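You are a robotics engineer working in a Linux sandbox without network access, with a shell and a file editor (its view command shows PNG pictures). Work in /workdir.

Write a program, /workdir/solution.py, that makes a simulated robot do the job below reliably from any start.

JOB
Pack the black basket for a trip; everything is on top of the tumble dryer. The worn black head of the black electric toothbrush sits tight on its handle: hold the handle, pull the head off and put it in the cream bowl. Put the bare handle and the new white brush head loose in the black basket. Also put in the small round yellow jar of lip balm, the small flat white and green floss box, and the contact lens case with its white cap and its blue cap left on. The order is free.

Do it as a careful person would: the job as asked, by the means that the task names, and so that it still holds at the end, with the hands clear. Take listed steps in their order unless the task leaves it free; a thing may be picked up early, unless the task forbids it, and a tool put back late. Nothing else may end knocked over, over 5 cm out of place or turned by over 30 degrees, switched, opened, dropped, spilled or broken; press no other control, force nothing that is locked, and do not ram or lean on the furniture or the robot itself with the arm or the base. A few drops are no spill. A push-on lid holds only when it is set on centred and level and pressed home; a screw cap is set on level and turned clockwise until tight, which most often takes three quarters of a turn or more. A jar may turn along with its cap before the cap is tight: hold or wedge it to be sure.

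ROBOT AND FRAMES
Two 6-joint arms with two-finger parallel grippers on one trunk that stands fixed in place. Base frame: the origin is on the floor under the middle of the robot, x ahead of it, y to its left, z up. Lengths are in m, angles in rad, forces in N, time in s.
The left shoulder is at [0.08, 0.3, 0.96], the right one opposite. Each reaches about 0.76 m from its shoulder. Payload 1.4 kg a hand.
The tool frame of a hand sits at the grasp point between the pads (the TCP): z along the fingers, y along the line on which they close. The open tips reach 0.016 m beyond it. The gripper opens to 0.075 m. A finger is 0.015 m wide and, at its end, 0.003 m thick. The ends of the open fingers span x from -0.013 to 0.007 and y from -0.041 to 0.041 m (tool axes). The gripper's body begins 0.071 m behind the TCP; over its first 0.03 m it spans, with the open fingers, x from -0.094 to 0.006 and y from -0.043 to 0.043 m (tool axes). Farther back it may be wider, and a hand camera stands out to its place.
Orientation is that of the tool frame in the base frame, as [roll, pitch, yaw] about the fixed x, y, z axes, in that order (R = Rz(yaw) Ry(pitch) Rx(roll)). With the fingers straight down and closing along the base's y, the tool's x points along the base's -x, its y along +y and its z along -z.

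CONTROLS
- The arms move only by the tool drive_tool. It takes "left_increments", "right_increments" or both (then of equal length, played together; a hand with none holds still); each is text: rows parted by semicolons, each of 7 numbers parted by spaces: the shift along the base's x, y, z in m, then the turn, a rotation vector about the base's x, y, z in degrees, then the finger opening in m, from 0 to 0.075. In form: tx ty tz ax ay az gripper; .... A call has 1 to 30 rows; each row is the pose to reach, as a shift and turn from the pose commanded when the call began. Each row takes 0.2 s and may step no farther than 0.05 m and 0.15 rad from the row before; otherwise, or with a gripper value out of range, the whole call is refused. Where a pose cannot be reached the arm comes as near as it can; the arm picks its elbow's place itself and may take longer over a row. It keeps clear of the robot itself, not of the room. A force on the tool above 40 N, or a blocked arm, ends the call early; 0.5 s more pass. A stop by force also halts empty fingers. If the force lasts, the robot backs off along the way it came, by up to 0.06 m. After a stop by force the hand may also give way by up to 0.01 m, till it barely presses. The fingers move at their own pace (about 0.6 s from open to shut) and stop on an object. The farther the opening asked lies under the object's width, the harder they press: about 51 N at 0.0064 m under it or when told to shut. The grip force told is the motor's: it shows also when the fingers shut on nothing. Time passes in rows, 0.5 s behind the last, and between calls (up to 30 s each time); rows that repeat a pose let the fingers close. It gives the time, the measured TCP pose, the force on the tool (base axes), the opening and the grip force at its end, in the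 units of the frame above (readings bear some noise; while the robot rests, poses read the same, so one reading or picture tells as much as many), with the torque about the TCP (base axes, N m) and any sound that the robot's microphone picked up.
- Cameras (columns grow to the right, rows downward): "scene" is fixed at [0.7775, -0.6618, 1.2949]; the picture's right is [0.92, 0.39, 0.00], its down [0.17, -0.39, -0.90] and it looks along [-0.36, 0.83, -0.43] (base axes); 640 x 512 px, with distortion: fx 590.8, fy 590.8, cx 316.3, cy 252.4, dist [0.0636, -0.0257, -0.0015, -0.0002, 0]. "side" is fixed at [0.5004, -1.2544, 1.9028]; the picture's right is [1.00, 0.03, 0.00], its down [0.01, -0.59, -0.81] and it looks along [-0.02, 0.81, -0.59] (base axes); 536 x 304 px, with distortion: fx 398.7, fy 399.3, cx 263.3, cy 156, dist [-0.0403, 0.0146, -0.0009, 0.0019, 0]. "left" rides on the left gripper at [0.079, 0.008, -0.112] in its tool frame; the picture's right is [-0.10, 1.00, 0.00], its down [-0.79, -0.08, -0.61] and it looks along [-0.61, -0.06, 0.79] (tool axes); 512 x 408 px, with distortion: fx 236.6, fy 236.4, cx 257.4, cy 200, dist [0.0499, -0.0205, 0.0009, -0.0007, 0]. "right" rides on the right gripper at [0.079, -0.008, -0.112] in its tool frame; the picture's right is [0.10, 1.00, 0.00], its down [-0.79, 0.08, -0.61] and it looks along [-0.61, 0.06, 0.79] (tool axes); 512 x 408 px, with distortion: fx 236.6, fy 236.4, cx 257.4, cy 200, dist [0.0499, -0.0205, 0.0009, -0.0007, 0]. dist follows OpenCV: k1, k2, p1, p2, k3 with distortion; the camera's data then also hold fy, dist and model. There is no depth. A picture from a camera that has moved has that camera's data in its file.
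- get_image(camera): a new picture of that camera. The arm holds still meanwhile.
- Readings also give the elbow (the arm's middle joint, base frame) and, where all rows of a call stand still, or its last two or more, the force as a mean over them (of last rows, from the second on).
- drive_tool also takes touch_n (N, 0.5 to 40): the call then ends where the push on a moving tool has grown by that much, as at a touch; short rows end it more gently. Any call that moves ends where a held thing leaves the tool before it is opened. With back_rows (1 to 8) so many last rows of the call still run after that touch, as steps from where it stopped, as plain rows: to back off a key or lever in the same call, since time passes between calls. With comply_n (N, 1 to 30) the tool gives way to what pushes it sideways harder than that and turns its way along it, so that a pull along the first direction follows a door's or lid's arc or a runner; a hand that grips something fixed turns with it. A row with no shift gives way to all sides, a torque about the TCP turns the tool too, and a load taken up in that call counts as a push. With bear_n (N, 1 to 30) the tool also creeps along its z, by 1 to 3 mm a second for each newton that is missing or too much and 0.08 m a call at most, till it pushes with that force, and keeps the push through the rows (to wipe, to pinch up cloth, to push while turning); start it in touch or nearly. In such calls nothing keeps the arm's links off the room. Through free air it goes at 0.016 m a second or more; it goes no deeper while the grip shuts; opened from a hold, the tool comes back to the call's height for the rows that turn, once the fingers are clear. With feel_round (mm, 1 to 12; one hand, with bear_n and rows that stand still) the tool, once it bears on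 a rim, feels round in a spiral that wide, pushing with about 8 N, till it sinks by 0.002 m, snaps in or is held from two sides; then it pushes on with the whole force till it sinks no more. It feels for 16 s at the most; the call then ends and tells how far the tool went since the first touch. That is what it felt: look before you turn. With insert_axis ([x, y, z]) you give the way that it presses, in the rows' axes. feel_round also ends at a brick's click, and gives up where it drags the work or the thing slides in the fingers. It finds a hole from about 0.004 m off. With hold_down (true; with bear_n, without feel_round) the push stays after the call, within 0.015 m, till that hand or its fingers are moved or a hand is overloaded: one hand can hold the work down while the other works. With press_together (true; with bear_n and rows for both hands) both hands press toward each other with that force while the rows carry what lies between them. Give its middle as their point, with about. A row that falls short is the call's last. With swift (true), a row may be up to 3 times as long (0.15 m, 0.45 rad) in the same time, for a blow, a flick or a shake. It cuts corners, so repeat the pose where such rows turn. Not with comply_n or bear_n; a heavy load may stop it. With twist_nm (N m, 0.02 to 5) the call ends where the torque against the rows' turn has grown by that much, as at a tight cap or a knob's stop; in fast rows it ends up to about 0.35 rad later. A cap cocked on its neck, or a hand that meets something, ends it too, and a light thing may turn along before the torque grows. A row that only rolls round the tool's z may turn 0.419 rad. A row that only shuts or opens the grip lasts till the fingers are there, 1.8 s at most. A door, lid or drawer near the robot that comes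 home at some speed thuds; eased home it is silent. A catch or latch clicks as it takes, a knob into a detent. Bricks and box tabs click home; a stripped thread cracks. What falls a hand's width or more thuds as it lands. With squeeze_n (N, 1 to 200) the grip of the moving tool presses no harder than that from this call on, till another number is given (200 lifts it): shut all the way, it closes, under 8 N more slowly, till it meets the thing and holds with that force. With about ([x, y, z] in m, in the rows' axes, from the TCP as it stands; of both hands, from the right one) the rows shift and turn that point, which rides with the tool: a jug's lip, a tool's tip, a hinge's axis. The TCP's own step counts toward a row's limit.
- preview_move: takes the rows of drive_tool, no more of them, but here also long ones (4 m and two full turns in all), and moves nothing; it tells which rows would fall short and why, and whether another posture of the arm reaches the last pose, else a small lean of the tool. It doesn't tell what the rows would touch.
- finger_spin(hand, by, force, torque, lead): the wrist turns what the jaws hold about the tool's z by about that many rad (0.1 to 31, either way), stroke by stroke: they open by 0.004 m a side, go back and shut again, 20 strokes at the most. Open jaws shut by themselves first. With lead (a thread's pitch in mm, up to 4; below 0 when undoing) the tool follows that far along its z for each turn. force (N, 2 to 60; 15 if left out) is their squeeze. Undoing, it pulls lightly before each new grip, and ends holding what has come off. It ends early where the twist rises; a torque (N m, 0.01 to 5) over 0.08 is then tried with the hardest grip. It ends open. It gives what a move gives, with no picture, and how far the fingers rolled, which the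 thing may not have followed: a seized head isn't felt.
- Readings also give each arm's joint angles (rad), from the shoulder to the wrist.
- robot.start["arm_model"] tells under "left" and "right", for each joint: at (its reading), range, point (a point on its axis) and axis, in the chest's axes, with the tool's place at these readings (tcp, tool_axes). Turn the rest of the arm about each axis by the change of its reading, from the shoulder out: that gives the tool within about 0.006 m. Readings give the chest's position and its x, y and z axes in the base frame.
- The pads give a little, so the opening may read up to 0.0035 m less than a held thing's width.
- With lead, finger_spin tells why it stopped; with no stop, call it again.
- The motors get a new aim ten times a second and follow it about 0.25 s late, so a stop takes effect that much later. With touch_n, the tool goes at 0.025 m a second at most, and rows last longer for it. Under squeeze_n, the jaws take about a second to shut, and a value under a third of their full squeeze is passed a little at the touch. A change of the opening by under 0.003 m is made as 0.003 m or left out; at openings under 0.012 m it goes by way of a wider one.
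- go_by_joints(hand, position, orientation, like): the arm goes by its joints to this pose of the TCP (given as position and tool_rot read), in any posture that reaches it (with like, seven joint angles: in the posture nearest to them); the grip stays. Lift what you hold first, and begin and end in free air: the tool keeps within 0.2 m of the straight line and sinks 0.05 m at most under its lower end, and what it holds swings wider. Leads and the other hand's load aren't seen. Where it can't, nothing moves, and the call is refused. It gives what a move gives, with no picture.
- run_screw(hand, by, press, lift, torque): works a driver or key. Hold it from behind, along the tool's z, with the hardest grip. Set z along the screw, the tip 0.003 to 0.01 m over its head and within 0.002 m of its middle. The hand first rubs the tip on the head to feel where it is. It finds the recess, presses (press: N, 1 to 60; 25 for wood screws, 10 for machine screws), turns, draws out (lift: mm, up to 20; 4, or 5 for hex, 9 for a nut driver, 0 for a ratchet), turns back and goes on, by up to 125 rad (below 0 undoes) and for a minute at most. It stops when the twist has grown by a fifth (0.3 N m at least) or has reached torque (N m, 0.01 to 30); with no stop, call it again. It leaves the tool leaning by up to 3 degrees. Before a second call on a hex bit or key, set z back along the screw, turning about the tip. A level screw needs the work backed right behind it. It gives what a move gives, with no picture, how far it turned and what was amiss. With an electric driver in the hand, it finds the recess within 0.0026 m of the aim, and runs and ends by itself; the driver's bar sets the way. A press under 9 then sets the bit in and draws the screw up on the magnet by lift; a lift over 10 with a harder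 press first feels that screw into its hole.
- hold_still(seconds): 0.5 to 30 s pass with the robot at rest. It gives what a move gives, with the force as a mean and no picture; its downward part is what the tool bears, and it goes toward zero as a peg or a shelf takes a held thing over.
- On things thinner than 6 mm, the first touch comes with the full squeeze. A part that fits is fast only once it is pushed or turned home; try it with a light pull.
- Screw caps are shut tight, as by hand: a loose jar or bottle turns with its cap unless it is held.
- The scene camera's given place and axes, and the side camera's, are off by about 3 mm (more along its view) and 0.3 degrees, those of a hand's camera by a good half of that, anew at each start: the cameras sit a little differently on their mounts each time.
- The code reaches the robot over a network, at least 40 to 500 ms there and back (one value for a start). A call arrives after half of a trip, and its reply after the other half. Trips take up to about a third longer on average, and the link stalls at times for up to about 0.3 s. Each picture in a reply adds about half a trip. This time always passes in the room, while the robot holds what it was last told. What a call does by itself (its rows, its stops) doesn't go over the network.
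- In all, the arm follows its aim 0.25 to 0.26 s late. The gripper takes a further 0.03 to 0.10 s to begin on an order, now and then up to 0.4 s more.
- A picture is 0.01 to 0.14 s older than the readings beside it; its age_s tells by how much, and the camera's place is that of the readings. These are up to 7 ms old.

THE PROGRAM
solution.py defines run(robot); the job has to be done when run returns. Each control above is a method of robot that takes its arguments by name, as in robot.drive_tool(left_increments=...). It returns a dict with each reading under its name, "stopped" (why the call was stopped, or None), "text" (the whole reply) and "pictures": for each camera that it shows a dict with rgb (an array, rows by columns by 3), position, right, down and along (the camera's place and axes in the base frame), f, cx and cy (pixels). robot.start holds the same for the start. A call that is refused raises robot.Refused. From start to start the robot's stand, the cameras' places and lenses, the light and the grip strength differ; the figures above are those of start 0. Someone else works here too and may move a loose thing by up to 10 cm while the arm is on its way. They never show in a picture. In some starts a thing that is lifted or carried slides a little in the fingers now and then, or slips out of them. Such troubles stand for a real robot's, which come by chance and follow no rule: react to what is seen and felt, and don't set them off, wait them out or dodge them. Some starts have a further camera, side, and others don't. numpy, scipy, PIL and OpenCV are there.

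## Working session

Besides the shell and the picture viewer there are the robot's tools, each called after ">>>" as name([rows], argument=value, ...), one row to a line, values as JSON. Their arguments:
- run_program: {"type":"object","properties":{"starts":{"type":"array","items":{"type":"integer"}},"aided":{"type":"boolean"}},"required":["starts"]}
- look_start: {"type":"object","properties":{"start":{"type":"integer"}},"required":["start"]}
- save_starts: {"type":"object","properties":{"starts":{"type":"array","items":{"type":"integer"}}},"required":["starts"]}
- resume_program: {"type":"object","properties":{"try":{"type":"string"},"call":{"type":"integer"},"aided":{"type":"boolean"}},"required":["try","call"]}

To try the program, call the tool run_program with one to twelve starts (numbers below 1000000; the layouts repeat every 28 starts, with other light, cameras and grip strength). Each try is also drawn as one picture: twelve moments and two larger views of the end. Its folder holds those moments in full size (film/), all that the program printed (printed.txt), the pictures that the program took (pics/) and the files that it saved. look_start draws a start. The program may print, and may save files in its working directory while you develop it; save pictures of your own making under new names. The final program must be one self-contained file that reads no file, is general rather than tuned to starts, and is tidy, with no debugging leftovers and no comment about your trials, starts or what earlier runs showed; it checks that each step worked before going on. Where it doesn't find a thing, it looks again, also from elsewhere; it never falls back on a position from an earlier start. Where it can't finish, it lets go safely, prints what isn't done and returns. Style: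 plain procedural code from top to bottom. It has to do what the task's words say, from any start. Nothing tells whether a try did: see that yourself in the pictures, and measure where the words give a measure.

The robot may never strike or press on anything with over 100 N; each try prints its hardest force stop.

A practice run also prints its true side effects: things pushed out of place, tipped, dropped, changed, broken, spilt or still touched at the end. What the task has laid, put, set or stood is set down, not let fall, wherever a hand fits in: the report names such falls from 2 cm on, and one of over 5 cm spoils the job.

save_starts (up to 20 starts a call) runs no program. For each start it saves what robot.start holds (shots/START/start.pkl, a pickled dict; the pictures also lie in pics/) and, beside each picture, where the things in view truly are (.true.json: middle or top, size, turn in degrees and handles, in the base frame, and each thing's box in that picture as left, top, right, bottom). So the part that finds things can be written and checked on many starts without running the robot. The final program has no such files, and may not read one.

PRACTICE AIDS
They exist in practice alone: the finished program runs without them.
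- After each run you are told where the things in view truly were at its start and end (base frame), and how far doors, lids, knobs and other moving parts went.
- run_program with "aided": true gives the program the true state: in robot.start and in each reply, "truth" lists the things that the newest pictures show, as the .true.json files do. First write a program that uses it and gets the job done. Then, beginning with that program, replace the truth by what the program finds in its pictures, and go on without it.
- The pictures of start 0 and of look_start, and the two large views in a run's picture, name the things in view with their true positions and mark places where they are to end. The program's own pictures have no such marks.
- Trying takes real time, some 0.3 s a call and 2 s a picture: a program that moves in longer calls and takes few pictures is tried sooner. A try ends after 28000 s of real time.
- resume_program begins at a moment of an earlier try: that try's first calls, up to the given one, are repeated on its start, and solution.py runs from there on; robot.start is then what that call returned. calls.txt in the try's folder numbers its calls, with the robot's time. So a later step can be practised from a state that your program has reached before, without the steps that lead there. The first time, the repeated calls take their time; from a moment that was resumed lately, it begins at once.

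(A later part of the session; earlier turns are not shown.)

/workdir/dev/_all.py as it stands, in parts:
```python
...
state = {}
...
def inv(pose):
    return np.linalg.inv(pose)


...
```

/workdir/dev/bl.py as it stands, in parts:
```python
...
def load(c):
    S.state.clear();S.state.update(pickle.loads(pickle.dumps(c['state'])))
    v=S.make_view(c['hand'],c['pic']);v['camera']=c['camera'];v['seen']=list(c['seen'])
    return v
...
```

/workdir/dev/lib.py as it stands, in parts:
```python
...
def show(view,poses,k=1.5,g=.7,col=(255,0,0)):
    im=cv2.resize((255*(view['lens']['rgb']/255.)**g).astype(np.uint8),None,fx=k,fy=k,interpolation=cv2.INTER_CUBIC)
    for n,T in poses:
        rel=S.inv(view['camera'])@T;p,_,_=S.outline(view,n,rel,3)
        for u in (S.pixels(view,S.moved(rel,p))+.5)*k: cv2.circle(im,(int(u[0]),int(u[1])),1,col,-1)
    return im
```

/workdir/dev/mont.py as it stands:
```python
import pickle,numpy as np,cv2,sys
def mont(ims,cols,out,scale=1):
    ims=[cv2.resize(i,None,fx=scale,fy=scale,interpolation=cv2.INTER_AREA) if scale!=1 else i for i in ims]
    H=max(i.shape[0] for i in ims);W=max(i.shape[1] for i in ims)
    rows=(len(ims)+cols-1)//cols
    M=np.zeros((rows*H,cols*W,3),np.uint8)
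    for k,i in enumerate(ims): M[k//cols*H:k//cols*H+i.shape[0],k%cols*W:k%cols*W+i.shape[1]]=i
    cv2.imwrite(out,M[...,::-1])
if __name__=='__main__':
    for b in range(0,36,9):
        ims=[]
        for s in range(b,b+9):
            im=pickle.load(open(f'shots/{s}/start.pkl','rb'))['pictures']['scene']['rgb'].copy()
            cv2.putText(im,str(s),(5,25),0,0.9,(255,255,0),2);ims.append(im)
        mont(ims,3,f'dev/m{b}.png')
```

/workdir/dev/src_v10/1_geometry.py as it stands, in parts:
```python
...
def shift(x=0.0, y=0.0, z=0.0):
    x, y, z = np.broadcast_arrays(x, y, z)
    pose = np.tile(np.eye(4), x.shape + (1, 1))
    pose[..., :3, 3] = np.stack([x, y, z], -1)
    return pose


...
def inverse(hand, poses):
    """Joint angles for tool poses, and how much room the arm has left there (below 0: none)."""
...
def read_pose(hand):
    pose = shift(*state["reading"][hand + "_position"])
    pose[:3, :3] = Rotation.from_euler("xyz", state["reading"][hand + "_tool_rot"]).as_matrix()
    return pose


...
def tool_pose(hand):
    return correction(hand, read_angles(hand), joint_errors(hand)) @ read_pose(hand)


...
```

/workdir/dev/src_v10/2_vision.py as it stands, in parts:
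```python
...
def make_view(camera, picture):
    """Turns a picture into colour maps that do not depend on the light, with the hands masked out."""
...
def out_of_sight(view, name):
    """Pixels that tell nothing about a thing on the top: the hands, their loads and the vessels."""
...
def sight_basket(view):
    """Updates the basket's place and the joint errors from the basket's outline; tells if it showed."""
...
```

>>> resume_program(try="038_start108", call=151, aided=true)

```text
start 108: the program ran to its end; ended at 273 s after 10 calls; force stops 0; side effects: toothbrush is still touched; picture: runs/044_start108/film.png
truly, at the start (base frame, m): electric toothbrush middle [0.556, 0.12, 0.866], turned -90.0 degrees; black brush basket top [0.53, -0.02, 0.853], turned 0.0 degrees; lip balm jar middle [0.59, -0.13, 0.863], turned -90.0 degrees; sealed floss box middle [0.52, 0.22, 0.858], turned -90.0 degrees; contact lens case middle [0.5, -0.14, 0.856], turned 0.0 degrees; new brush head middle [0.569, -0.231, 0.856], turned 0.0 degrees; tumble dryer start button middle [0.354, -0.235, 0.76], slid to -0.0 (shut 0.0, open 0.002); tumble dryer water tank middle [0.428, 0.208, 0.768], slid to 0.0 (shut 0.0, open 0.2); washing machine start button middle [0.374, 0.395, 0.76], slid to -0.0 (shut 0.0, open 0.002); white lens case cap middle [0.484, -0.14, 0.86], turned 0.0 degrees; worn brush head middle [0.439, 0.12, 0.865], turned -90.0 degrees; blue lens case cap middle [0.516, -0.14, 0.86], turned 0.0 degrees; tumble dryer power button middle [0.354, -0.13, 0.76], slid to -0.0 (shut 0.0, open 0.002); washing machine power button middle [0.374, 0.5, 0.76], slid to -0.0 (shut 0.0, open 0.002); lather bowl middle [0.65, 0.22, 0.873],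 turned -90.0 degrees; blue hand towel middle [0.631, 0.485, 0.858], its own corners [[0.478, 0.384, 0.855], [0.778, 0.384, 0.854], [0.779, 0.392, 0.863], [0.481, 0.393, 0.864]], 58% lying open
truly, at the end (base frame, m): electric toothbrush middle [0.357, 0.156, 0.864], turned 156.0 degrees; black brush basket top [0.53, -0.02, 0.853], turned 0.0 degrees; worn brush head middle [0.403, 0.263, 0.863], turned 155.0 degrees; tumble dryer water tank middle [0.428, 0.208, 0.768], slid to 0.0 (shut 0.0, open 0.2); tumble dryer program dial middle [0.346, 0.025, 0.776], turned to 0.0 degrees (shut 0.0, open 315.0); black brush basket middle [0.53, -0.02, 0.895], turned 0.0 degrees; lather bowl middle [0.65, 0.22, 0.873], turned -90.0 degrees; blue hand towel middle [0.631, 0.485, 0.858], its own corners [[0.478, 0.384, 0.855], [0.778, 0.384, 0.854], [0.779, 0.392, 0.863], [0.481, 0.393, 0.864]], 58% lying open; washing machine program dial middle [0.366, 0.655, 0.776], turned to 0.0 degrees (shut 0.0, open 315.0)
truly, parts that move: tumble dryer start button slides from 0 (shut) to 2 (open) mm: -0 at the start, -0 to -0 on the way, -0 at the end; tumble dryer water tank slides from 0 (shut) to 200 (open) mm: 0 at the start, 0 to 0 on the way, 0 at the end; washing machine start button slides from 0 (shut) to 2 (open) mm: -0 at the start, -0 to -0 on the way, -0 at the end; tumble dryer power button slides from 0 (shut) to 2 (open) mm: -0 at the start, -0 to -0 on the way, -0 at the end; washing machine power button slides from 0 (shut) to 2 (open) mm: -0 at the start, -0 to -0 on the way, -0 at the end; toothbrush power button slides from 0 (shut) to 3 (open) mm: -0 at the start, -0 to -0 on the way, -0 at the end; tumble dryer program dial turns from 0 (shut) to 315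 (open) degrees: 0 at the start, 0 to 0 on the way, 0 at the end; washing machine program dial turns from 0 (shut) to 315 (open) degrees: 0 at the start, 0 to 0 on the way, 0 at the end
['left_position: [0.4342, 0.2642, 0.9156]', 'left_finger_gap: 0.0367', 'right_position: [0.4105, 0.1276, 0.8749]', 'right_finger_gap: 0.0749', 'chest position: [-0.0, -0.0001, 0.9599]']
0 electric toothbrush [0.357, 0.156, 0.864] 156.0 90
0 worn brush head [0.403, 0.263, 0.863] 155.0 90
0 toothbrush power button [0.358, 0.189, 0.857] None None
1 electric toothbrush [0.357, 0.156, 0.864] 156.0 90
1 worn brush head [0.403, 0.263, 0.863] 155.0 90
1 toothbrush power button [0.358, 0.189, 0.857] None None
2 electric toothbrush [0.357, 0.156, 0.864] 156.0 90
2 worn brush head [0.403, 0.263, 0.863] 155.0 90
2 toothbrush power button [0.358, 0.189, 0.857] None None
3 electric toothbrush [0.357, 0.156, 0.864] 156.0 90
3 worn brush head [0.403, 0.263, 0.863] 155.0 90
3 toothbrush power button [0.358, 0.189, 0.857] None None
4 electric toothbrush [0.357, 0.156, 0.864] 156.0 90
4 worn brush head [0.403, 0.263, 0.863] 155.0 90
4 toothbrush power button [0.358, 0.189, 0.857] None None
```

```bash
cd /workdir && cat dev/lib.py | head -60; cat runs/038_start106/pics/210_right.json; sed -n '/^def begin/,$p' src/1_geometry.py; grep -n "look right\|slide\|plan handle\|placed" runs/039_start106/log.txt | tail -22 | cut -c1-200
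```

```text
import glob,types,pickle,numpy as np,cv2,sys,time
src=''.join(open(f).read() for f in sorted(glob.glob('/workdir/src/[0-9]_*.py')))
open('/workdir/dev/_all.py','w').write(src)
sys.path.insert(0,'/workdir/dev')
import _all as S
from mont import mont
def truth_poses(truth):
    t={x['name']:x for x in truth};o={}
    def put(n,k,dy):
        if k in t and 'centre' in t[k]: o[n]=(t[k]['centre'][0],t[k]['centre'][1],np.radians(t[k]['yaw']+dy),t[k]['centre'][2])
    put('basket','black brush basket',0);put('bowl','lather bowl',0);put('mug','tooth mug',0);put('lip balm','lip balm jar',0);put('floss','sealed floss box',90);put('toothbrush','electric toothbrush',90);put('new head','new brush head',180);put('worn head','worn brush head',90)
    if 'white lens case cap' in t and 'blue lens case cap' in t:
        a,b=np.array(t['white lens case cap']['centre']),np.array(t['blue lens case cap']['centre']);o['lens case']=(*(a+b)[:2]/2,np.arctan2(*(b-a)[1::-1]),(a+b)[2]/2)
    return o
def show(view,poses,k=1.5,g=.7,col=(255,0,0)):
    im=cv2.resize((255*(view['lens']['rgb']/255.)**g).astype(np.uint8),None,fx=k,fy=k,interpolation=cv2.INTER_CUBIC)
    for n,T in poses:
        rel=S.inv(view['camera'])@T;p,_,_=S.outline(view,n,rel,3)
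        for u in (S.pixels(view,S.moved(rel,p))+.5)*k: cv2.circle(im,(int(u[0]),int(u[1])),1,col,-1)
    return im
{"position": [0.3306, 0.0516, 1.0552], "right": [-0.0374, 0.9911, 0.1275], "down": [0.3446, -0.107, 0.9326], "along": [0.938, 0.0788, -0.3375], "f": 236.6, "cx": 257.4, "cy": 200.0, "fy": 236.4, "dist": [0.0499, -0.0205, 0.0009, -0.0007, 0], "model": "radial", "age_s": 0.041}def begin(robot):
    """Sets up what is known at the start.

    The estimate holds six joint errors for each arm, the top's height and the basket's x, y and yaw.
    """
    start = robot.start
    chest = shift(*start["chest position"])
    chest[:3, :3] = np.transpose(start["chest axes"])
    state.clear()
    state.update(robot=robot, reading=start, arms=start["arm_model"], chest=chest,
                 estimate=np.r_[np.zeros(12), APPLIANCE_HEIGHT, 0, 0, 0],
                 spread=np.diag(np.r_[np.zeros(12), 0.004, 1, 1, 1] ** 2),
                 places={}, held={}, packed={}, commanded={}, gaps={}, widths={}, lost={},
                 resting=["mug", "bowl", "lip balm", "floss", "lens case", "toothbrush", "new head"])
    for hand in HANDS:
        angles = read_angles(hand)
        tool = forward(hand, angles)
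        lever = np.transpose([difference(tool, forward(hand, angles + 1e-4 * unit))[:3] / 1e-4
                              for unit in np.eye(6)])
        certainty = np.eye(6) / (3.5 * DEG) ** 2 + lever.T @ lever / 0.004 ** 2
        state["spread"][arm_slice(hand), arm_slice(hand)] = inv(certainty)
        state["commanded"][hand] = read_pose(hand)
        state["gaps"][hand] = FULL_OPEN


45:[71 t113] placed True <0.006,-0.006,0.037|87,22,-14> miss [0.0005,0.0004,0.0003] [-10.5, -10.0, -1.7] 0.0029
49:[79 t125] look right  |baske 1,4,1 |new h 6,6,-11
54:[86 t138] look right  |baske 0,4,1 |mug |bowl -7,4 |tooth -3,5,0 ||held new h 2,5,3 y-102 t17/92 foot0.959
55:[92 t144] placed True <-0.037,0.011,0.042|-9,22,10> miss [-0.0014,-0.003,-0.0036] [-8.5, -9.8, 0.6] 0.0145
91:[151 t241] placed True <-0.007,-0.004,0.046|23,22,1> miss [0.0011,0.0001,-0.0007] [-7.7, 0.0, -1.9] 0.0031
97:[171 t266] look right  |baske -4,8,2 ||held handl -5,6,1 y1 t0/90 foot0.845
98:[171 t266] slide -0.0300 -0.0100 0.7253 0.6594
99:[171 t266] slide -0.0200 -0.0057 0.8200 0.6849
100:[171 t266] slide -0.0100 -0.0024 0.9434 0.6928
101:[171 t266] slide 0.0000 -0.0024 0.9434 0.6928
102:[171 t266] slide 0.0100 -0.0006 0.6250 0.7000
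103:[171 t266] slide 0.0200 -0.0013 0.6364 0.6962
104:[171 t266] slide 0.0300 -0.0004 0.6161 0.7044
105:[171 t266] plan handle right [-0.0015,0.0055,0.0145] [-47.,30.,9.,7.] 0.0327
110:[175 t274] look right  |baske -4,8,2 |handl -3,5,1
114:[177 t277] look right  |baske -4,9,2 |mug 10,12 |handl -2,7,1
117:[182 t282] plan handle right [-0.0036,0.0056,0.0168] [-50.,27.,11.,5.] 0.0275
119:[184 t287] look right  |baske -3,10,2 |mug 12,11 |bowl -11,14 ||held handl -6,10,2 y-17 t17/80 foot0.965
120:[190 t294] placed True <-0.010,0.011,0.059|-8,28,12> miss [-0.0018,-0.0047,-0.0109] [3.3, 4.3, 4.4] 0.0192
129:[205 t315] look right  |baske -4,11,2
131:[207 t318] look right  |baske -4,11,2 |mug 8,24
133:[209 t321] look right  |baske -4,11,2 |mug 13,21
```

```bash
cd /workdir && sed -n '1,215p' src/1_geometry.py | cut -c1-170 | sed -n '1,215p'
```

```text
"""Pack the black basket and put the toothbrush's worn head in the cream bowl.

Things are found by fitting their outlines to the hand cameras' pictures. The
basket's outline also tells how far each arm's joints lie from their readings.
Poses are 4 x 4 matrices in the base frame; lengths are in m, angles in rad.
"""
import cv2
import numpy as np
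from scipy.spatial import cKDTree
from scipy.spatial.transform import Rotation

HANDS = ("left", "right")
DEG = np.pi / 180
JOINTS = [0, 1, 3, 4, 5, 6]
APPLIANCE_HEIGHT = 0.85
WORK_X = (0.28, 0.82)
WORK_Y = (-0.42, 0.50)
FULL_OPEN = 0.075
ROW_STEP = 0.025
LONG_STEP = 0.045
ROW_TURN = 0.12
FAR = 0.03
WALL = 0.003
FLOOR = 0.003
BLOCKED = 0.02
PULL = 0.16
CRAMPED = -0.09
HOPELESS = -0.3

# Where each thing goes, and the x and y aimed at in that vessel.
GOALS = {"floss": ("basket", -0.04, 0), "lip balm": ("basket", 0.058, 0.015), "lens case": ("basket", 0.01, 0),
         "new head": ("basket", -0.02, 0.022), "worn head": ("bowl", 0, 0), "handle": ("basket", 0, -0.012)}
COLOURED = ("floss", "lip balm", "lens case")

state = {}


# ---------------------------------------------------------------- geometry

def shift(x=0.0, y=0.0, z=0.0):
    x, y, z = np.broadcast_arrays(x, y, z)
    pose = np.tile(np.eye(4), x.shape + (1, 1))
    pose[..., :3, 3] = np.stack([x, y, z], -1)
    return pose


def turn(axis, angle):
    angle = np.asarray(angle, float)
    i, j = {"x": (1, 2), "y": (2, 0), "z": (0, 1)}[axis]
    pose = np.tile(np.eye(4), angle.shape + (1, 1))
    pose[..., i, i] = pose[..., j, j] = np.cos(angle)
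    pose[..., j, i] = np.sin(angle)
    pose[..., i, j] = -np.sin(angle)
    return pose


def twist(values):
    """The pose for a shift and a rotation vector."""
    values = np.asarray(values, float)
    pose = shift(values[..., 0], values[..., 1], values[..., 2])
    spins = Rotation.from_rotvec(values[..., 3:6].reshape(-1, 3).copy())
    pose[..., :3, :3] = spins.as_matrix().reshape(values.shape[:-1] + (3, 3))
    return pose


def difference(start, end):
    """Shift and rotation vector, in base axes, from one pose to another."""
    spin = Rotation.from_matrix(end[:3, :3] @ start[:3, :3].T).as_rotvec()
    return np.r_[end[:3, 3] - start[:3, 3], spin]


def displaced(pose, values):
    """The pose shifted, and turned about its own origin, in base axes."""
    result = twist(values) @ pose
    result[..., :3, 3] = pose[..., :3, 3] + np.asarray(values)[..., :3]
    return result


def inv(pose):
    return np.linalg.inv(pose)


def moved(pose, points):
    return points @ np.swapaxes(pose[..., :3, :3], -1, -2) + pose[..., None, :3, 3]


def heading(pose):
    return np.arctan2(pose[..., 1, 0], pose[..., 0, 0])


def pointing(yaw, pitch, roll=0.0):
    """Fingers down, leaning ahead by pitch, rolled sideways, then turned by yaw."""
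    return turn("z", yaw) @ turn("x", roll) @ turn("y", np.pi - np.asarray(pitch))


def combinations(*ranges):
    return [axis.ravel() for axis in np.meshgrid(*ranges, indexing="ij")]


def span(low, high, step):
    return np.arange(low, high + step / 2, step)


# ---------------------------------------------------------------- the things

def slab(half_length, half_width, corner, z, x=0.0):
    """Points round a level rectangle with rounded corners."""
    points = []
    for quarter, (sx, sy) in enumerate([(1, 1), (-1, 1), (-1, -1), (1, -1)]):
        for angle in (quarter + np.linspace(0, 1, 7)) * np.pi / 2:
            points.append([x + sx * (half_length - corner) + corner * np.cos(angle),
                           sy * (half_width - corner) + corner * np.sin(angle), z])
    return np.array(points)


def upright(profile, x=0.0):
    """Points of a round upright body, from pairs of height and radius."""
    return np.concatenate([slab(radius, radius, radius, z, x) for z, radius in profile])


def lying(profile, z, x=0.0):
    """Points of a round body that lies along x, from pairs of place and radius."""
    return upright(profile)[:, [2, 0, 1]] + [x, 0, z]


def patch(start, end, half_width, z):
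    """A grid of points on a level rectangle."""
    return np.transpose(combinations(np.linspace(start, end, 8), np.linspace(-half_width, half_width, 9), [z]))


def in_layers(lower, upper, count):
    return np.concatenate([lower + share * (upper - lower) for share in np.linspace(0, 1, count)])


HANDLE_AXIS = 0.015
HEAD_AXIS = 0.006
HEAD_ON_HANDLE = -0.116
HANDLE = [(-0.075, 0.0056), (-0.0706, 0.0118), (-0.045, 0.0137), (-0.01, 0.0135), (0.02, 0.0131),
          (0.0724, 0.012), (0.0754, 0.009)]
STEM = [(-0.029, 0.0031), (-0.005, 0.0041), (0.018, 0.005), (0.041, 0.006)]
TIP = [(-0.040, 0.002), (-0.038, 0.0047), (-0.034, 0.006), (-0.030, 0.0047), (-0.028, 0.002)]

# parts: convex bodies with their colours; anchor: a point in the part that the colour mark
# picks out; size: half length, half width, corner radius, height, taper; period: the turn
# after which the thing looks the same; grips: place along x, the hand's yaw and its
# leeway in degrees, the width between the fingers and the best pitch in degrees; ends: grips
# by which a long thing can be drawn away from a wall; signs: patches that have to show a mark
# on a least share of their points; least: the least share of each colour's outline on edges;
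# lookalikes: things that show the same mark, so that they have to be found and masked first;
# halo: how many grid steps the anchor may lie from the mark; fallen: other ways in which it may
# lie after a fall, and narrowest: its least width then; covered: its first part is under the others;
# sag: how far the soft joints let the hand sink when it carries the thing.
THINGS = {
    "basket": dict(
        parts=[("black", in_layers(slab(0.0847, 0.040, 0.003, 0), slab(0.0943, 0.049, 0.005, 0.09), 2))],
        mark="jet", anchor=(0, 0, 0.045), size=(0.0945, 0.0495, 0.006, 0.09, 0.0095), period=180),
    "bowl": dict(
        parts=[("cream", upright([(0, 0.0315), (0.022, 0.0416), (0.046, 0.047)]))],
        signs=[("cream", patch(-0.025, 0.025, 0.025, 0.046), 0.5)], least=[0.8],
        mark="cream", anchor=(0, 0, 0.03), size=(0.048, 0.048, 0.048, 0.046, 0.014), period=0),
    "mug": dict(
        parts=[("teal", upright([(0, 0.0302), (0.096, 0.0338)]))],
        mark="teal", anchor=(0, 0, 0.05), size=(0.036, 0.036, 0.036, 0.097, 0), period=0),
    "lip balm": dict(
        parts=[("yellow", upright([(0.001, 0.0175), (0.026, 0.0175)]))],
        mark="yellow", anchor=(0, 0, 0.014), size=(0.018, 0.018, 0.018, 0.026, 0), period=0,
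        grips=[(0.0, 0, 180, 0.036, 25)], narrowest=0.026, fallen=["lying jar"], sag=0.01),
    "lying jar": dict(
        parts=[("yellow", lying([(-0.0125, 0.0175), (0.0125, 0.0175)], 0.018))],
        mark="yellow", anchor=(0, 0, 0.018), size=(0.013, 0.018, 0.002, 0.036, 0), period=180),
    "lens case": dict(
        parts=[("blue", upright([(0.005, 0.015), (0.016, 0.015)], 0.016)),
               ("white", upright([(0.011, 0.015), (0.016, 0.015)], -0.016))],
        least=[0.65, 0.5], mark="blue", anchor=(0.016, 0, 0.014), size=(0.031, 0.015, 0.015, 0.016, 0), period=360,
        grips=[(0.0, 0, 0, 0.028, 20), (0.0, 180, 0, 0.028, 20)], fallen=["upturned case"]),
    "upturned case": dict(
        parts=[("blue", upright([(0.001, 0.015), (0.011, 0.015)], 0.016)),
               ("white", in_layers(slab(0.028, 0.009, 0.001, 0.014), slab(0.028, 0.009, 0.001, 0.016), 2))]
        + [("white", upright([(0.011, 0.012), (0.016, 0.012)], x)) for x in (-0.016, 0.016)],
        least=[0.7, 0.65], covered=True, halo=3,
        mark="blue", anchor=(0.016, 0, 0), size=(0.031, 0.015, 0.015, 0.016, 0), period=360),
    "floss": dict(
        parts=[("green", np.concatenate([slab(0.004, 0.0205, 0.002, 0.0145, 0.0195),
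                                         slab(0.002, 0.021, 0.002, 0.003, 0.023)])),
               ("white", slab(0.0195, 0.0195, 0.004, 0.015, -0.004))],
        signs=[("print", patch(0.003, 0.010, 0.012, 0.016), 0.0)], least=[0.65, 0.0],
        mark="green", anchor=(0.021, 0, 0.014), size=(0.025, 0.021, 0.004, 0.016, 0), period=360,
        grips=[(-0.005, 0, 0, 0.042, 20), (0.0, 180, 0, 0.042, 20),
               (0.0, 90, 0, 0.05, 20), (0.0, -90, 0, 0.05, 20)]),
    "new head": dict(
        parts=[("white", lying([(place, radius - 0.001) for place, radius in STEM], HEAD_AXIS + 0.001, -0.005))],
        signs=[("mint", patch(-0.041, -0.027, 0.012, HEAD_AXIS), 0.06),
               ("pale", patch(-0.03, 0.025, 0.011, HEAD_AXIS), 0.8)],
        least=[0.72], lookalikes=("floss", "toothbrush", "worn head"), halo=2,
        mark="mint", anchor=(-0.034, 0, HEAD_AXIS), size=(0.041, 0.008, 0.006, 0.013, 0), period=360,
        grips=[(0.008, 0, 0, 0.0095, 20), (0.008, 180, 0, 0.0095, 20)]),
    "worn head": dict(
        parts=[("black", lying(STEM, HEAD_AXIS)), ("black", lying(TIP, HEAD_AXIS))],
        signs=[("mint", patch(-0.044, -0.024, 0.018, HEAD_AXIS), 0.02),
               ("light", patch(0.05, 0.062, 0.003, HEAD_AXIS), 0.3)], halo=2,
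        mark="mint", anchor=(-0.034, 0, HEAD_AXIS), size=(0.041, 0.008, 0.006, 0.013, 0), period=360,
        grips=[(0.008, 0, 0, 0.0095, 20), (0.008, 180, 0, 0.0095, 20)]),
    "handle": dict(
        parts=[("black", lying(HANDLE, HANDLE_AXIS))],
        signs=[("jet", patch(-0.055, 0.055, 0.007, HANDLE_AXIS), 0.15)]
        + [("light", patch(side * 0.095, side * 0.115, 0.009, HANDLE_AXIS), 0.6) for side in (-1, 1)],
        mark="black", anchor=(0, 0, HANDLE_AXIS), size=(0.076, 0.014, 0.006, 0.028, 0), period=360,
        grips=[(0.005, 180, 0, 0.027, 20), (-0.005, 0, 0, 0.027, 20)], sag=0.018,
        ends=[(along, way, 0, 0.026, 20) for along in (-0.06, 0.062) for way in (0, 180)]),
    "handle end on": dict(parts=[("black", lying(HANDLE[:-2] + [(0.075, 0.013)], HANDLE_AXIS))]),
    "toothbrush": dict(
        parts=[("black", lying(HANDLE, HANDLE_AXIS)),
               ("dark", lying(STEM, HANDLE_AXIS, HEAD_ON_HANDLE)),
               ("dark", lying(TIP, HANDLE_AXIS, HEAD_ON_HANDLE))],
        signs=[("jet", patch(-0.055, 0.055, 0.007, HANDLE_AXIS), 0.15)],
```

```bash
cd /workdir && sed -n '215,322p' src/1_geometry.py; sed -n 105,120p runs/039_start106/log.txt | cut -c1-200
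```

```text
        signs=[("jet", patch(-0.055, 0.055, 0.007, HANDLE_AXIS), 0.15)],
        mark="black", anchor=(-0.04, 0, HANDLE_AXIS), size=(0.117, 0.014, 0.006, 0.028, 0), middle=-0.041,
        period=360, grips=[(-0.045, 0, 0, 0.027, 32), (0.014, 180, 0, 0.027, 32)], sag=0.006,
        ends=[(along, way, 0, width, 20) for along, width in ((-0.135, 0.007), (-0.11, 0.01), (0.062, 0.025))
              for way in (0, 180)]),
}
# For the pull, the left hand has the toothbrush's head and the right hand its handle.
PULL_GRIPS = {"left": (-0.106, 0, 0, 0.01, 33), "right": (0.005, 180, 0, 0.027, 28)}


# ---------------------------------------------------------------- the arms

def forward(hand, angles):
    """The tool's pose at these joint angles."""
    model = state["arms"][hand]
    pose = state["chest"]
    for joint, angle in zip(JOINTS, np.moveaxis(angles, -1, 0)):
        axis, point = np.array(model["axis"][joint]), np.array(model["point"][joint])
        spin = np.multiply.outer(angle - model["at"][joint], np.r_[0, 0, 0, axis / np.linalg.norm(axis)])
        pose = pose @ twist(spin + np.r_[point, 0, 0, 0]) @ shift(*-point)
    tool = shift(*model["tcp"])
    tool[:3, :3] = Rotation.from_matrix(np.transpose(model["tool_axes"])).as_matrix()
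    return pose @ tool


def posture(hand, poses):
    """Heading, shoulder, elbow and wrist angles of the linkage, and its stretch (1 is straight)."""
    model = state["arms"][hand]
    point, axis = np.array(model["point"]), np.array(model["axis"])
    upper, fore = np.linalg.norm(point[3] - point[1]), np.linalg.norm(point[4] - point[3])
    crossing = point[6] + axis[6] * ((point[5] - point[6]) @ axis[6])
    local = inv(state["chest"]) @ poses
    wrist = moved(local, (np.array(model["tool_axes"]) @ (crossing - model["tcp"]))[None])[..., 0, :]
    yaw = np.arctan2(wrist[..., 1] - point[0, 1], wrist[..., 0] - point[0, 0])
    axes = turn("z", -yaw) @ local
    lean = np.arctan2(axes[..., 0, 2], -axes[..., 2, 2])
    side = np.arcsin(np.clip(axes[..., 1, 2], -1, 1))
    rest = turn("x", -side) @ turn("y", lean) @ axes
    roll = np.arctan2(-rest[..., 0, 1], rest[..., 1, 1])
    link = np.linalg.norm(crossing - point[4])
    out = (np.linalg.norm(wrist[..., :2] - point[0, :2], axis=-1)
           - np.linalg.norm(point[1, :2] - point[0, :2]) - link * np.sin(lean))
    up = wrist[..., 2] - point[1, 2] + link * np.cos(lean)
    reach = np.hypot(out, up)
    elbow = np.arccos(np.clip((reach ** 2 - upper ** 2 - fore ** 2) / (2 * upper * fore), -1, 1))
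    shoulder = np.arctan2(out, up) - np.arctan2(fore * np.sin(elbow), upper + fore * np.cos(elbow))
    angles = np.stack([yaw, shoulder, elbow, np.pi - lean - shoulder - elbow, side, roll], -1)
    return angles, reach / (upper + fore)


def inverse(hand, poses):
    """Joint angles for tool poses, and how much room the arm has left there (below 0: none)."""
    model = state["arms"][hand]
    axis, limits = np.array(model["axis"]), np.array(model["range"])[JOINTS]
    home = np.array(model["at"])[JOINTS]
    signs = np.sign([axis[0, 2], axis[1, 1], axis[3, 1], axis[4, 1], axis[5, 0], axis[6, 2]])
    linkage, stretch = posture(hand, poses)
    angles = home + signs * (linkage - posture(hand, forward(hand, home))[0])
    read = angles - joint_errors(hand)
    room = np.minimum(read - limits[:, 0], limits[:, 1] - read).min(-1) - 0.06
    return angles, np.minimum(room, (0.982 - stretch) * 5)


def arm_slice(hand):
    return slice(0, 6) if hand == "left" else slice(6, 12)


def joint_errors(hand):
    return state["estimate"][arm_slice(hand)]


def read_pose(hand):
    pose = shift(*state["reading"][hand + "_position"])
    pose[:3, :3] = Rotation.from_euler("xyz", state["reading"][hand + "_tool_rot"]).as_matrix()
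    return pose


def read_angles(hand):
    return np.array(state["reading"][hand + "_joint angles"])[JOINTS]


def correction(hand, angles, errors):
    """Takes a pose that rides on the hand from where it is read to where it is."""
    return forward(hand, angles + errors) @ inv(forward(hand, angles))


def tool_pose(hand):
    return correction(hand, read_angles(hand), joint_errors(hand)) @ read_pose(hand)


def finger_gap(hand):
    return state["reading"][hand + "_finger_gap"]


def top():
    """Height of the dryer's top."""
    return state["estimate"][12]


def on_top(x, y, yaw):
    return shift(x, y, top()) @ turn("z", yaw)


def begin(robot):
    """Sets up what is known at the start.

    The estimate holds six joint errors for each arm, the top's height and the basket's x, y and yaw.
    """
[171 t266] plan handle right [-0.0015,0.0055,0.0145] [-47.,30.,9.,7.] 0.0327
[171 t266] travel right 17 margin 0.0030 top 1.021
[172 t266] STOP row 4 (right hand): the held thing left the tool; the commanded 
[173 t271] LOST handle <0.440,-0.073,0.948|-0,18,-1>
[173 t271] travel right 8 margin 0.0100 top 0.9925
[175 t274] look right  |baske -4,8,2 |handl -3,5,1
[175 t274] pick handle -0.0082 -inf
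[175 t274] grasp handle right <0.441,-0.075,0.865|0,19,0>
[175 t274] travel right 8 margin 0.0100 top 0.9904
[177 t277] look right  |baske -4,9,2 |mug 10,12 |handl -2,7,1
[180 t280] down True 0.0027 miss [0.0023,-0.0018,-0.0027] [-3.0, -0.8, 5.4] press 0.0134
[182 t282] gap 0.0272 55.1
[182 t282] plan handle right [-0.0036,0.0056,0.0168] [-50.,27.,11.,5.] 0.0275
[182 t282] travel right 17 margin 0.0030 top 1.021
[184 t287] look right  |baske -3,10,2 |mug 12,11 |bowl -11,14 ||held handl -6,10,2 y-17 t17/80 foot0.965
[190 t294] placed True <-0.010,0.011,0.059|-8,28,12> miss [-0.0018,-0.0047,-0.0109] [3.3, 4.3, 4.4] 0.0192
```

```bash
cd /workdir/dev && cat > t32.py <<'EOF'
import pickle,json,cv2,numpy as np
from lib import *
from scipy.spatial.transform import Rotation as R
start,L=pickle.load(open('/workdir/runs/039_start106/log.pkl','rb'))
n,k,o,snap=L[171]   # state just after the look that follows the re-grip
i=170
print(L[i][0]); pic=L[i][2]['pictures']['right']; snap0=L[i][3]
def cam(p):
    T=S.shift(*p['position']);T[:3,:3]=R.from_matrix(np.transpose([p[k] for k in('right','down','along')])).as_matrix();return T
S.state.update(snap0); mount=S.inv(S.read_pose('right'))@cam(pic)
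S.state.update(pickle.loads(pickle.dumps(snap)))
S.log=lambda *a:None; S.errors=lambda v:''
ims=[]
for nm in ('208','210','213','215','226','234'):
    p=json.load(open(f'/workdir/runs/038_start106/pics/{nm}_right.json'));p['rgb']=cv2.imread(f'/workdir/runs/038_start106/pics/{nm}_right.png')[...,::-1].copy()
    T=cam(p)@S.inv(mount); a=S.inverse('right',T)[0]
    rd=dict(S.state['reading']);rd['right_position']=T[:3,3];rd['right_tool_rot']=R.from_matrix(T[:3,:3]).as_euler('xyz');rd['right_joint angles']=np.insert(a,2,0);S.state['reading']=rd
    v=S.make_view('right',p);S.state['trace']=[]
    ok=S.sight_basket(v)
    print(nm,'tool',S.tool_pose('right')[:3,3].round(3),ok,S.state['estimate'][12:].round(3))
    for t in S.state['trace']: print('    ',t[1].round(3),'q%.2f v%.2f s%.1f'%t[2:5],t[5])
    im=show(v,[('basket',S.state['places']['basket'])],1); h=S.out_of_sight(v,'basket'); im[h]=(im[h]*[.7,.7,1]).astype(np.uint8); ims.append(im)
mont(ims,3,'v.png')
EOF
python t32.py
```

```text
get_image
208 tool [ 0.448 -0.076  0.867] False [0.848 0.475 0.089 0.014]
     [0.476 0.089 0.014] q0.26 v0.36 s0.1 False
     [0.475 0.089 0.014] q0.25 v0.36 s0.2 False
     [0.547 0.104 2.794] q1.00 v0.27 s0.2 True
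     [0.547 0.104 2.793] q1.00 v0.28 s0.3 True
210 tool [0.451 0.078 1.011] False [0.848 0.475 0.089 0.014]
     [0.476 0.089 0.013] q0.05 v0.38 s0.2 False
     [0.476 0.09  0.014] q0.05 v0.40 s0.9 False
     [0.51  0.167 0.842] q0.29 v0.66 s0.1 True
     [ 0.689 -0.151  1.068] q0.39 v0.81 s0.4 True
213 tool [0.41  0.029 1.002] True [0.848 0.59  0.135 1.212]
     [0.474 0.088 0.012] q0.05 v0.64 s4.0 False
     [0.475 0.088 0.012] q0.01 v0.65 s0.6 False
     [0.59  0.135 1.212] q0.93 v0.43 s1.5 True
215 tool [0.567 0.11  1.017] False [0.848 0.59  0.135 1.212]
     [0.59  0.134 1.201] q0.14 v0.30 s1.8 False
     [0.593 0.136 1.215] q0.16 v0.30 s1.1 False
     [0.533 0.109 2.796] q0.97 v0.25 s1.4 True
     [ 0.533  0.109 -0.346] q0.97 v0.26 s1.6 True
226 tool [0.57  0.105 1.002] False [0.848 0.59  0.135 1.212]
     [0.592 0.136 1.218] q0.08 v0.36 s0.3 False
     [0.595 0.139 1.226] q0.12 v0.37 s12.0 False
     [0.517 0.098 2.718] q0.97 v0.26 s2.2 True
     [0.517 0.098 2.717] q0.98 v0.27 s2.4 True
234 tool [0.573 0.109 0.999] False [0.848 0.59  0.135 1.212]
     [0.59  0.136 1.216] q0.11 v0.34 s6.2 False
     [0.594 0.138 1.215] q0.18 v0.34 s8.8 False
     [ 0.516  0.093 -0.401] q0.98 v0.31 s2.5 True
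     [0.516 0.093 2.74 ] q0.97 v0.31 s2.4 True
```

View /workdir/dev/v.png

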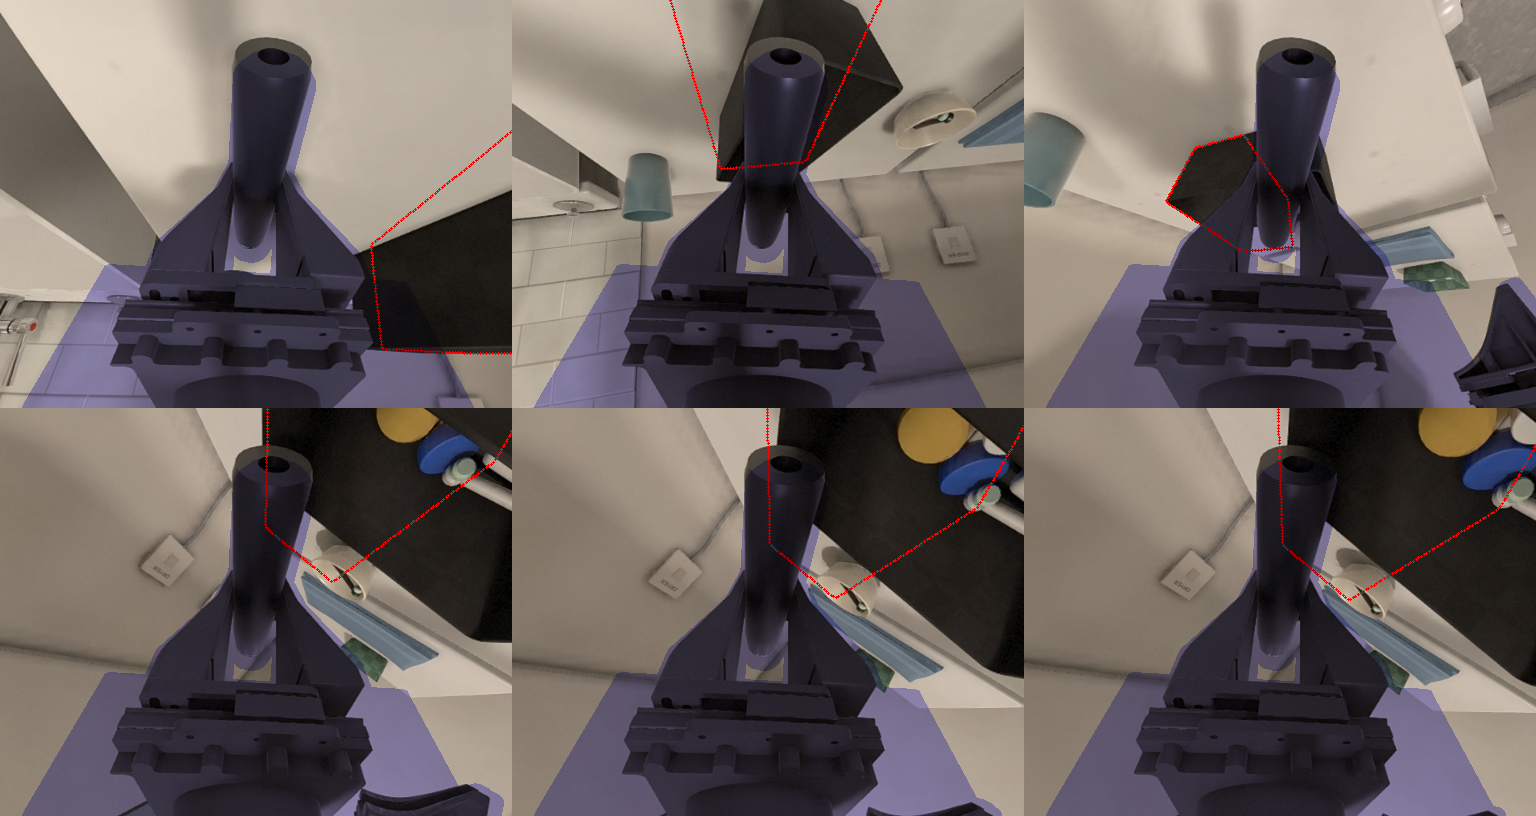

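```bash
cd /workdir && cat > solution.py <<'EOF'
def run(robot):
    s = robot.start
    print([l for l in s["text"].splitlines() if any(k in l for k in ("_position", "rot", "gap", "heard", "stop"))])
    for cam in ("left", "right", "scene"):
        o = robot.get_image(camera=cam)
        for t in o.get("truth") or []:
            if t["name"] in ("electric toothbrush", "black brush basket") and "centre" in t:
                print(cam, t["name"], t.get("centre"), t.get("yaw"), t.get("tilt"), t.get("foot_top_z"))
EOF
sed -n 128,166p runs/038_start106/calls.txt | paste - - - -; sed -n 78,98p runs/039_start106/log.txt | cut -c1-200
```

```text
128 212.3 s drive_tool	129 213.1 s drive_tool	130 214.2 s drive_tool	131 217.9 s drive_tool
132 217.9 s get_image	133 219.1 s drive_tool	134 220.1 s drive_tool	135 221.1 s drive_tool
136 221.9 s drive_tool	137 223.2 s drive_tool	138 224.4 s drive_tool	139 225.6 s drive_tool
140 226.8 s drive_tool	141 227.9 s drive_tool	142 229.1 s drive_tool	143 230.3 s drive_tool
144 231.5 s drive_tool	145 232.7 s drive_tool	146 238.7 s drive_tool	147 238.7 s get_image
148 243.3 s drive_tool	149 243.3 s get_image	150 244.4 s drive_tool	151 245.4 s drive_tool
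152 246.4 s drive_tool	153 247.3 s drive_tool	154 248.0 s drive_tool	155 248.8 s drive_tool
156 249.6 s drive_tool	157 250.8 s drive_tool	158 251.8 s drive_tool	159 252.9 s drive_tool
160 253.7 s drive_tool	161 254.7 s drive_tool	162 258.1 s drive_tool	163 263.9 s drive_tool
164 266.1 s drive_tool	165 267.3 s drive_tool	166 268.0 s drive_tool	
[136 t219] pull [0.002,0.001,0.004,0.005,-0.017,-0.] [0.004,0.001,0.003,0.006,0.011,0.] 0.0096 0.0272 False
[137 t220] pull [0.005,0.002,0.013,0.013,-0.06,-0.001] [0.01,0.002,0.008,0.011,0.038,0.004] 0.0096 0.0272 False
[138 t221] pull [0.01,0.002,0.021,0.021,-0.109,-0.005] [0.016,0.004,0.013,0.017,0.067,0.009] 0.0096 0.0272 False
[139 t222] pull [0.013,0.002,0.027,0.025,-0.148,-0.01] [0.02,0.004,0.016,0.018,0.095,0.012] 0.0096 0.0272 False
[140 t223] pull [0.015,0.002,0.032,0.029,-0.186,-0.014] [0.022,0.004,0.019,0.016,0.129,0.017] 0.0096 0.0272 False
[141 t223] HEARD heard: pop
[141 t225] pull [-0.026,-0.003,0.01,-0.006,-0.043,-0.005] [0.08,0.001,0.01,0.007,0.014,-0.017] 0.0096 0.0272 True
[141 t225] plan worn head left [-0.0044,0.0053,0.0171] [-54.,21.,14.,0.] 0.0278
[141 t225] travel left 26 margin 0.0030 top 0.9912
[144 t232] look left  |baske -4,8,2 |bowl -14,16 ||held worn  -9,17,-7 y-59 t29/54 foot0.907 ||held handl 0,4,-1 y4 t7/90 foot0.863
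[144 t232] plan worn head left [-0.0088,-0.0054,0.0191] [19.,22.,1.,1.] 0.0294
[144 t232] travel left 14 margin 0.0030 top 0.9503
[146 t236] look left  |bowl -12,16 ||held worn  -12,17,-8 y-81 t25/54 foot0.909 ||held handl 1,4,-1 y4 t7/90 foot0.862
[151 t241] placed True <-0.007,-0.004,0.046|23,22,1> miss [0.0011,0.0001,-0.0007] [-7.7, 0.0, -1.9] 0.0031
[157 t246] travel left 13 margin 0.0034 top 1.02
[158 t250] travel right 25 margin 0.0030 top 0.9308
[163 t260] set down handle (-0.037,-0.165,0.000|179,t0) [-0.0054,-0.0023,-0.0037] 0.0155
[168 t264] down True 0.0015 miss [0.0005,0.0001,-0.0016] [-0.6, 0.2, 3.9] press 0.0084
[170 t266] gap 0.0272 54.4
[171 t266] look right  |baske -4,8,2 ||held handl -5,6,1 y1 t0/90 foot0.845
[171 t266] slide -0.0300 -0.0100 0.7253 0.6594
```

>>> resume_program(try="038_start106", call=162, aided=true)

```text
start 106: the program ran to its end; ended at 258 s after 3 calls; force stops 0; side effects: right basket was pushed out of place; toothbrush is still touched; picture: runs/045_start106/film.png
truly, at the start (base frame, m): electric toothbrush middle [0.506, 0.22, 0.866], turned -90.0 degrees; black brush basket top [0.48, 0.08, 0.853], turned 0.0 degrees; lip balm jar middle [0.54, -0.03, 0.863], turned -90.0 degrees; sealed floss box middle [0.47, 0.32, 0.858], turned -90.0 degrees; contact lens case middle [0.45, -0.04, 0.856], turned 0.0 degrees; new brush head middle [0.519, -0.131, 0.856], turned 0.0 degrees; worn brush head middle [0.389, 0.22, 0.865], turned -90.0 degrees; tumble dryer water tank middle [0.378, 0.308, 0.768], slid to 0.0 (shut 0.0, open 0.2); lather bowl middle [0.6, 0.32, 0.873], turned -90.0 degrees; tumble dryer start button middle [0.304, -0.135, 0.76], slid to -0.0 (shut 0.0, open 0.002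); tumble dryer program dial middle [0.296, 0.125, 0.776], turned to 0.0 degrees (shut 0.0, open 315.0); black brush basket middle [0.48, 0.08, 0.895], turned 0.0 degrees; washing machine start button middle [0.324, 0.495, 0.76], slid to -0.0 (shut 0.0, open 0.002); white lens case cap middle [0.434, -0.04, 0.86], turned 0.0 degrees; blue lens case cap middle [0.466, -0.04, 0.86], turned 0.0 degrees; tumble dryer power button middle [0.304, -0.03, 0.76], slid to -0.0 (shut 0.0, open 0.002)
truly, at the end (base frame, m): electric toothbrush middle [0.424, -0.104, 0.877], turned -151.0 degrees; black brush basket top [0.532, 0.1, 0.853], turned -22.0 degrees; lip balm jar middle [0.571, 0.094, 0.867], turned -91.0 degrees; sealed floss box middle [0.498, 0.104, 0.862], turned 160.0 degrees; new brush head middle [0.5, 0.137, 0.867], turned -85.0 degrees; tumble dryer start button middle [0.304, -0.135, 0.76], slid to -0.0 (shut 0.0, open 0.002); tumble dryer power button middle [0.304, -0.03, 0.76], slid to -0.0 (shut 0.0, open 0.002); white lens case cap middle [0.536, 0.085, 0.868], turned 75.0 degrees; black brush basket middle [0.532, 0.1, 0.895], turned -22.0 degrees; tumble dryer water tank middle [0.378, 0.308, 0.768], slid to 0.0 (shut 0.0, open 0.2); blue lens case cap middle [0.544, 0.116, 0.868], turned 75.0 degrees; tooth mug middle [0.7, -0.1, 0.898], turned -90.0 degrees; worn brush head middle [0.6, 0.322, 0.881], turned -44.0 degrees; tumble dryer program dial middle [0.296, 0.125, 0.776], turned to 0.0 degrees (shut 0.0, open 315.0); washing machine start button middle [0.324, 0.495, 0.76], slid to -0.0 (shut 0.0, open 0.002); lather bowl middle [0.606, 0.323, 0.873], turned -90.0 degrees
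truly, parts that move: tumble dryer water tank slides from 0 (shut) to 200 (open) mm: 0 at the start, 0 to 0 on the way, 0 at the end; tumble dryer start button slides from 0 (shut) to 2 (open) mm: -0 at the start, -0 to -0 on the way, -0 at the end; tumble dryer program dial turns from 0 (shut) to 315 (open) degrees: 0 at the start, 0 to 0 on the way, 0 at the end; washing machine start button slides from 0 (shut) to 2 (open) mm: -0 at the start, -0 to -0 on the way, -0 at the end; tumble dryer power button slides from 0 (shut) to 2 (open) mm: -0 at the start, -0 to -0 on the way, -0 at the end; washing machine power button slides from 0 (shut) to 2 (open) mm: -0 at the start, -0 to -0 on the way, -0 at the end
['left_position: [0.3481, 0.354, 1.0249]', 'left_tool_rot: [3.135, 0.342, 3.085]', 'left_finger_gap: 0.0179', 'right_position: [0.4292, -0.1219, 0.883]', 'right_tool_rot: [3.094, 0.628, -1.127]', 'right_finger_gap: 0.0272']
left electric toothbrush [0.424, -0.104, 0.877] -151.0 90 [0.858, 0.895]
left black brush basket [0.532, 0.1, 0.895] -22.0 0 [0.85, 0.94]
right electric toothbrush [0.424, -0.104, 0.877] -151.0 90 [0.858, 0.895]
right black brush basket [0.532, 0.1, 0.895] -22.0 0 [0.85, 0.94]
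scene electric toothbrush [0.424, -0.104, 0.877] -151.0 90 [0.858, 0.895]
scene black brush basket [0.532, 0.1, 0.895] -22.0 0 [0.85, 0.94]
```

```bash
cd /workdir/dev && sed -n 56,78p ../runs/039_start106/log.txt | cut -c1-220; python - <<'EOF'
import cv2,glob,numpy as np
from mont import mont
ims=[]
for f in ['038_start106/pics/128_left','038_start106/pics/160_left','038_start106/pics/177_left']:
    im=cv2.imread('/workdir/runs/'+f+'.png')[...,::-1];ims.append((255*(im/255.)**0.6).astype(np.uint8))
fs=sorted(glob.glob('/workdir/runs/039_start106/pics/*_left.png'));print([f[-12:] for f in fs])
for f in fs[-8:-5]:
    im=cv2.imread(f)[...,::-1];ims.append((255*(im/255.)**0.6).astype(np.uint8))
mont(ims,3,'v.png')
EOF
```

```text
[98 t151] pick toothbrush -0.0082 -inf
[98 t151] travel right 22 margin 0.0021 top 1.02
[99 t156] grasp toothbrush left <0.456,0.225,0.865|0,34,-0>
[99 t156] travel left 11 margin 0.0030 top 1.018
[101 t158] look left  |baske 1,5,1 |mug |bowl 14,19 |tooth 1,7,1
[104 t162] down True 0.0014 miss [-0.004,-0.0007,-0.0015] [-3.4, 0.4, 2.9] press 0.0064
[106 t164] gap 0.0272 54.6
[106 t164] handover plan [0.4155,-0.0895,0.1209] [-56.,-33.]
[106 t164] travel left 22 margin 0.0013 top 0.9919
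[107 t170] travel right 25 margin 0.0030 top 1.017
[113 t183] handover gap 0.0272
[115 t186] travel left 19 margin 0.0030 top 1.027
[116 t190] pull plan [0.3821,-0.0418] [-57.,37.,28.,-1.] 0.3201
[116 t190] travel right 21 margin 0.0044 top 0.9857
[120 t200] set down toothbrush (-0.098,-0.127,0.000|-57,t0) [-0.0013,0.0002,-0.0053] 0.0158
[125 t205] down True 0.0018 miss [0.0003,-0.0001,-0.0018] [2.5, 1.2, 3.1] press 0.0019
[127 t207] gap 0.0272 54.9
[127 t207] grasp toothbrush left <0.326,0.049,0.864|-57,37,0>
[127 t207] travel left 16 margin 0.0030 top 1.019
[129 t211] look left  |baske -1,6,2 |tooth -4,-2,2
[132 t214] down True 0.0020 miss [0.0041,-0.006,-0.002] [-6.9, 8.3, 9.1] press 0.0079
[134 t216] gap 0.0099 54.9
[136 t219] pull [0.002,0.001,0.004,0.005,-0.017,-0.] [0.004,0.001,0.003,0.006,0.011,0.] 0.0096 0.0272 False
['000_left.png', '003_left.png', '006_left.png', '008_left.png', '021_left.png', '030_left.png', '124_left.png', '157_left.png', '173_left.png', '176_left.png', '232_left.png', '234_left.png', '236_left.png']
```

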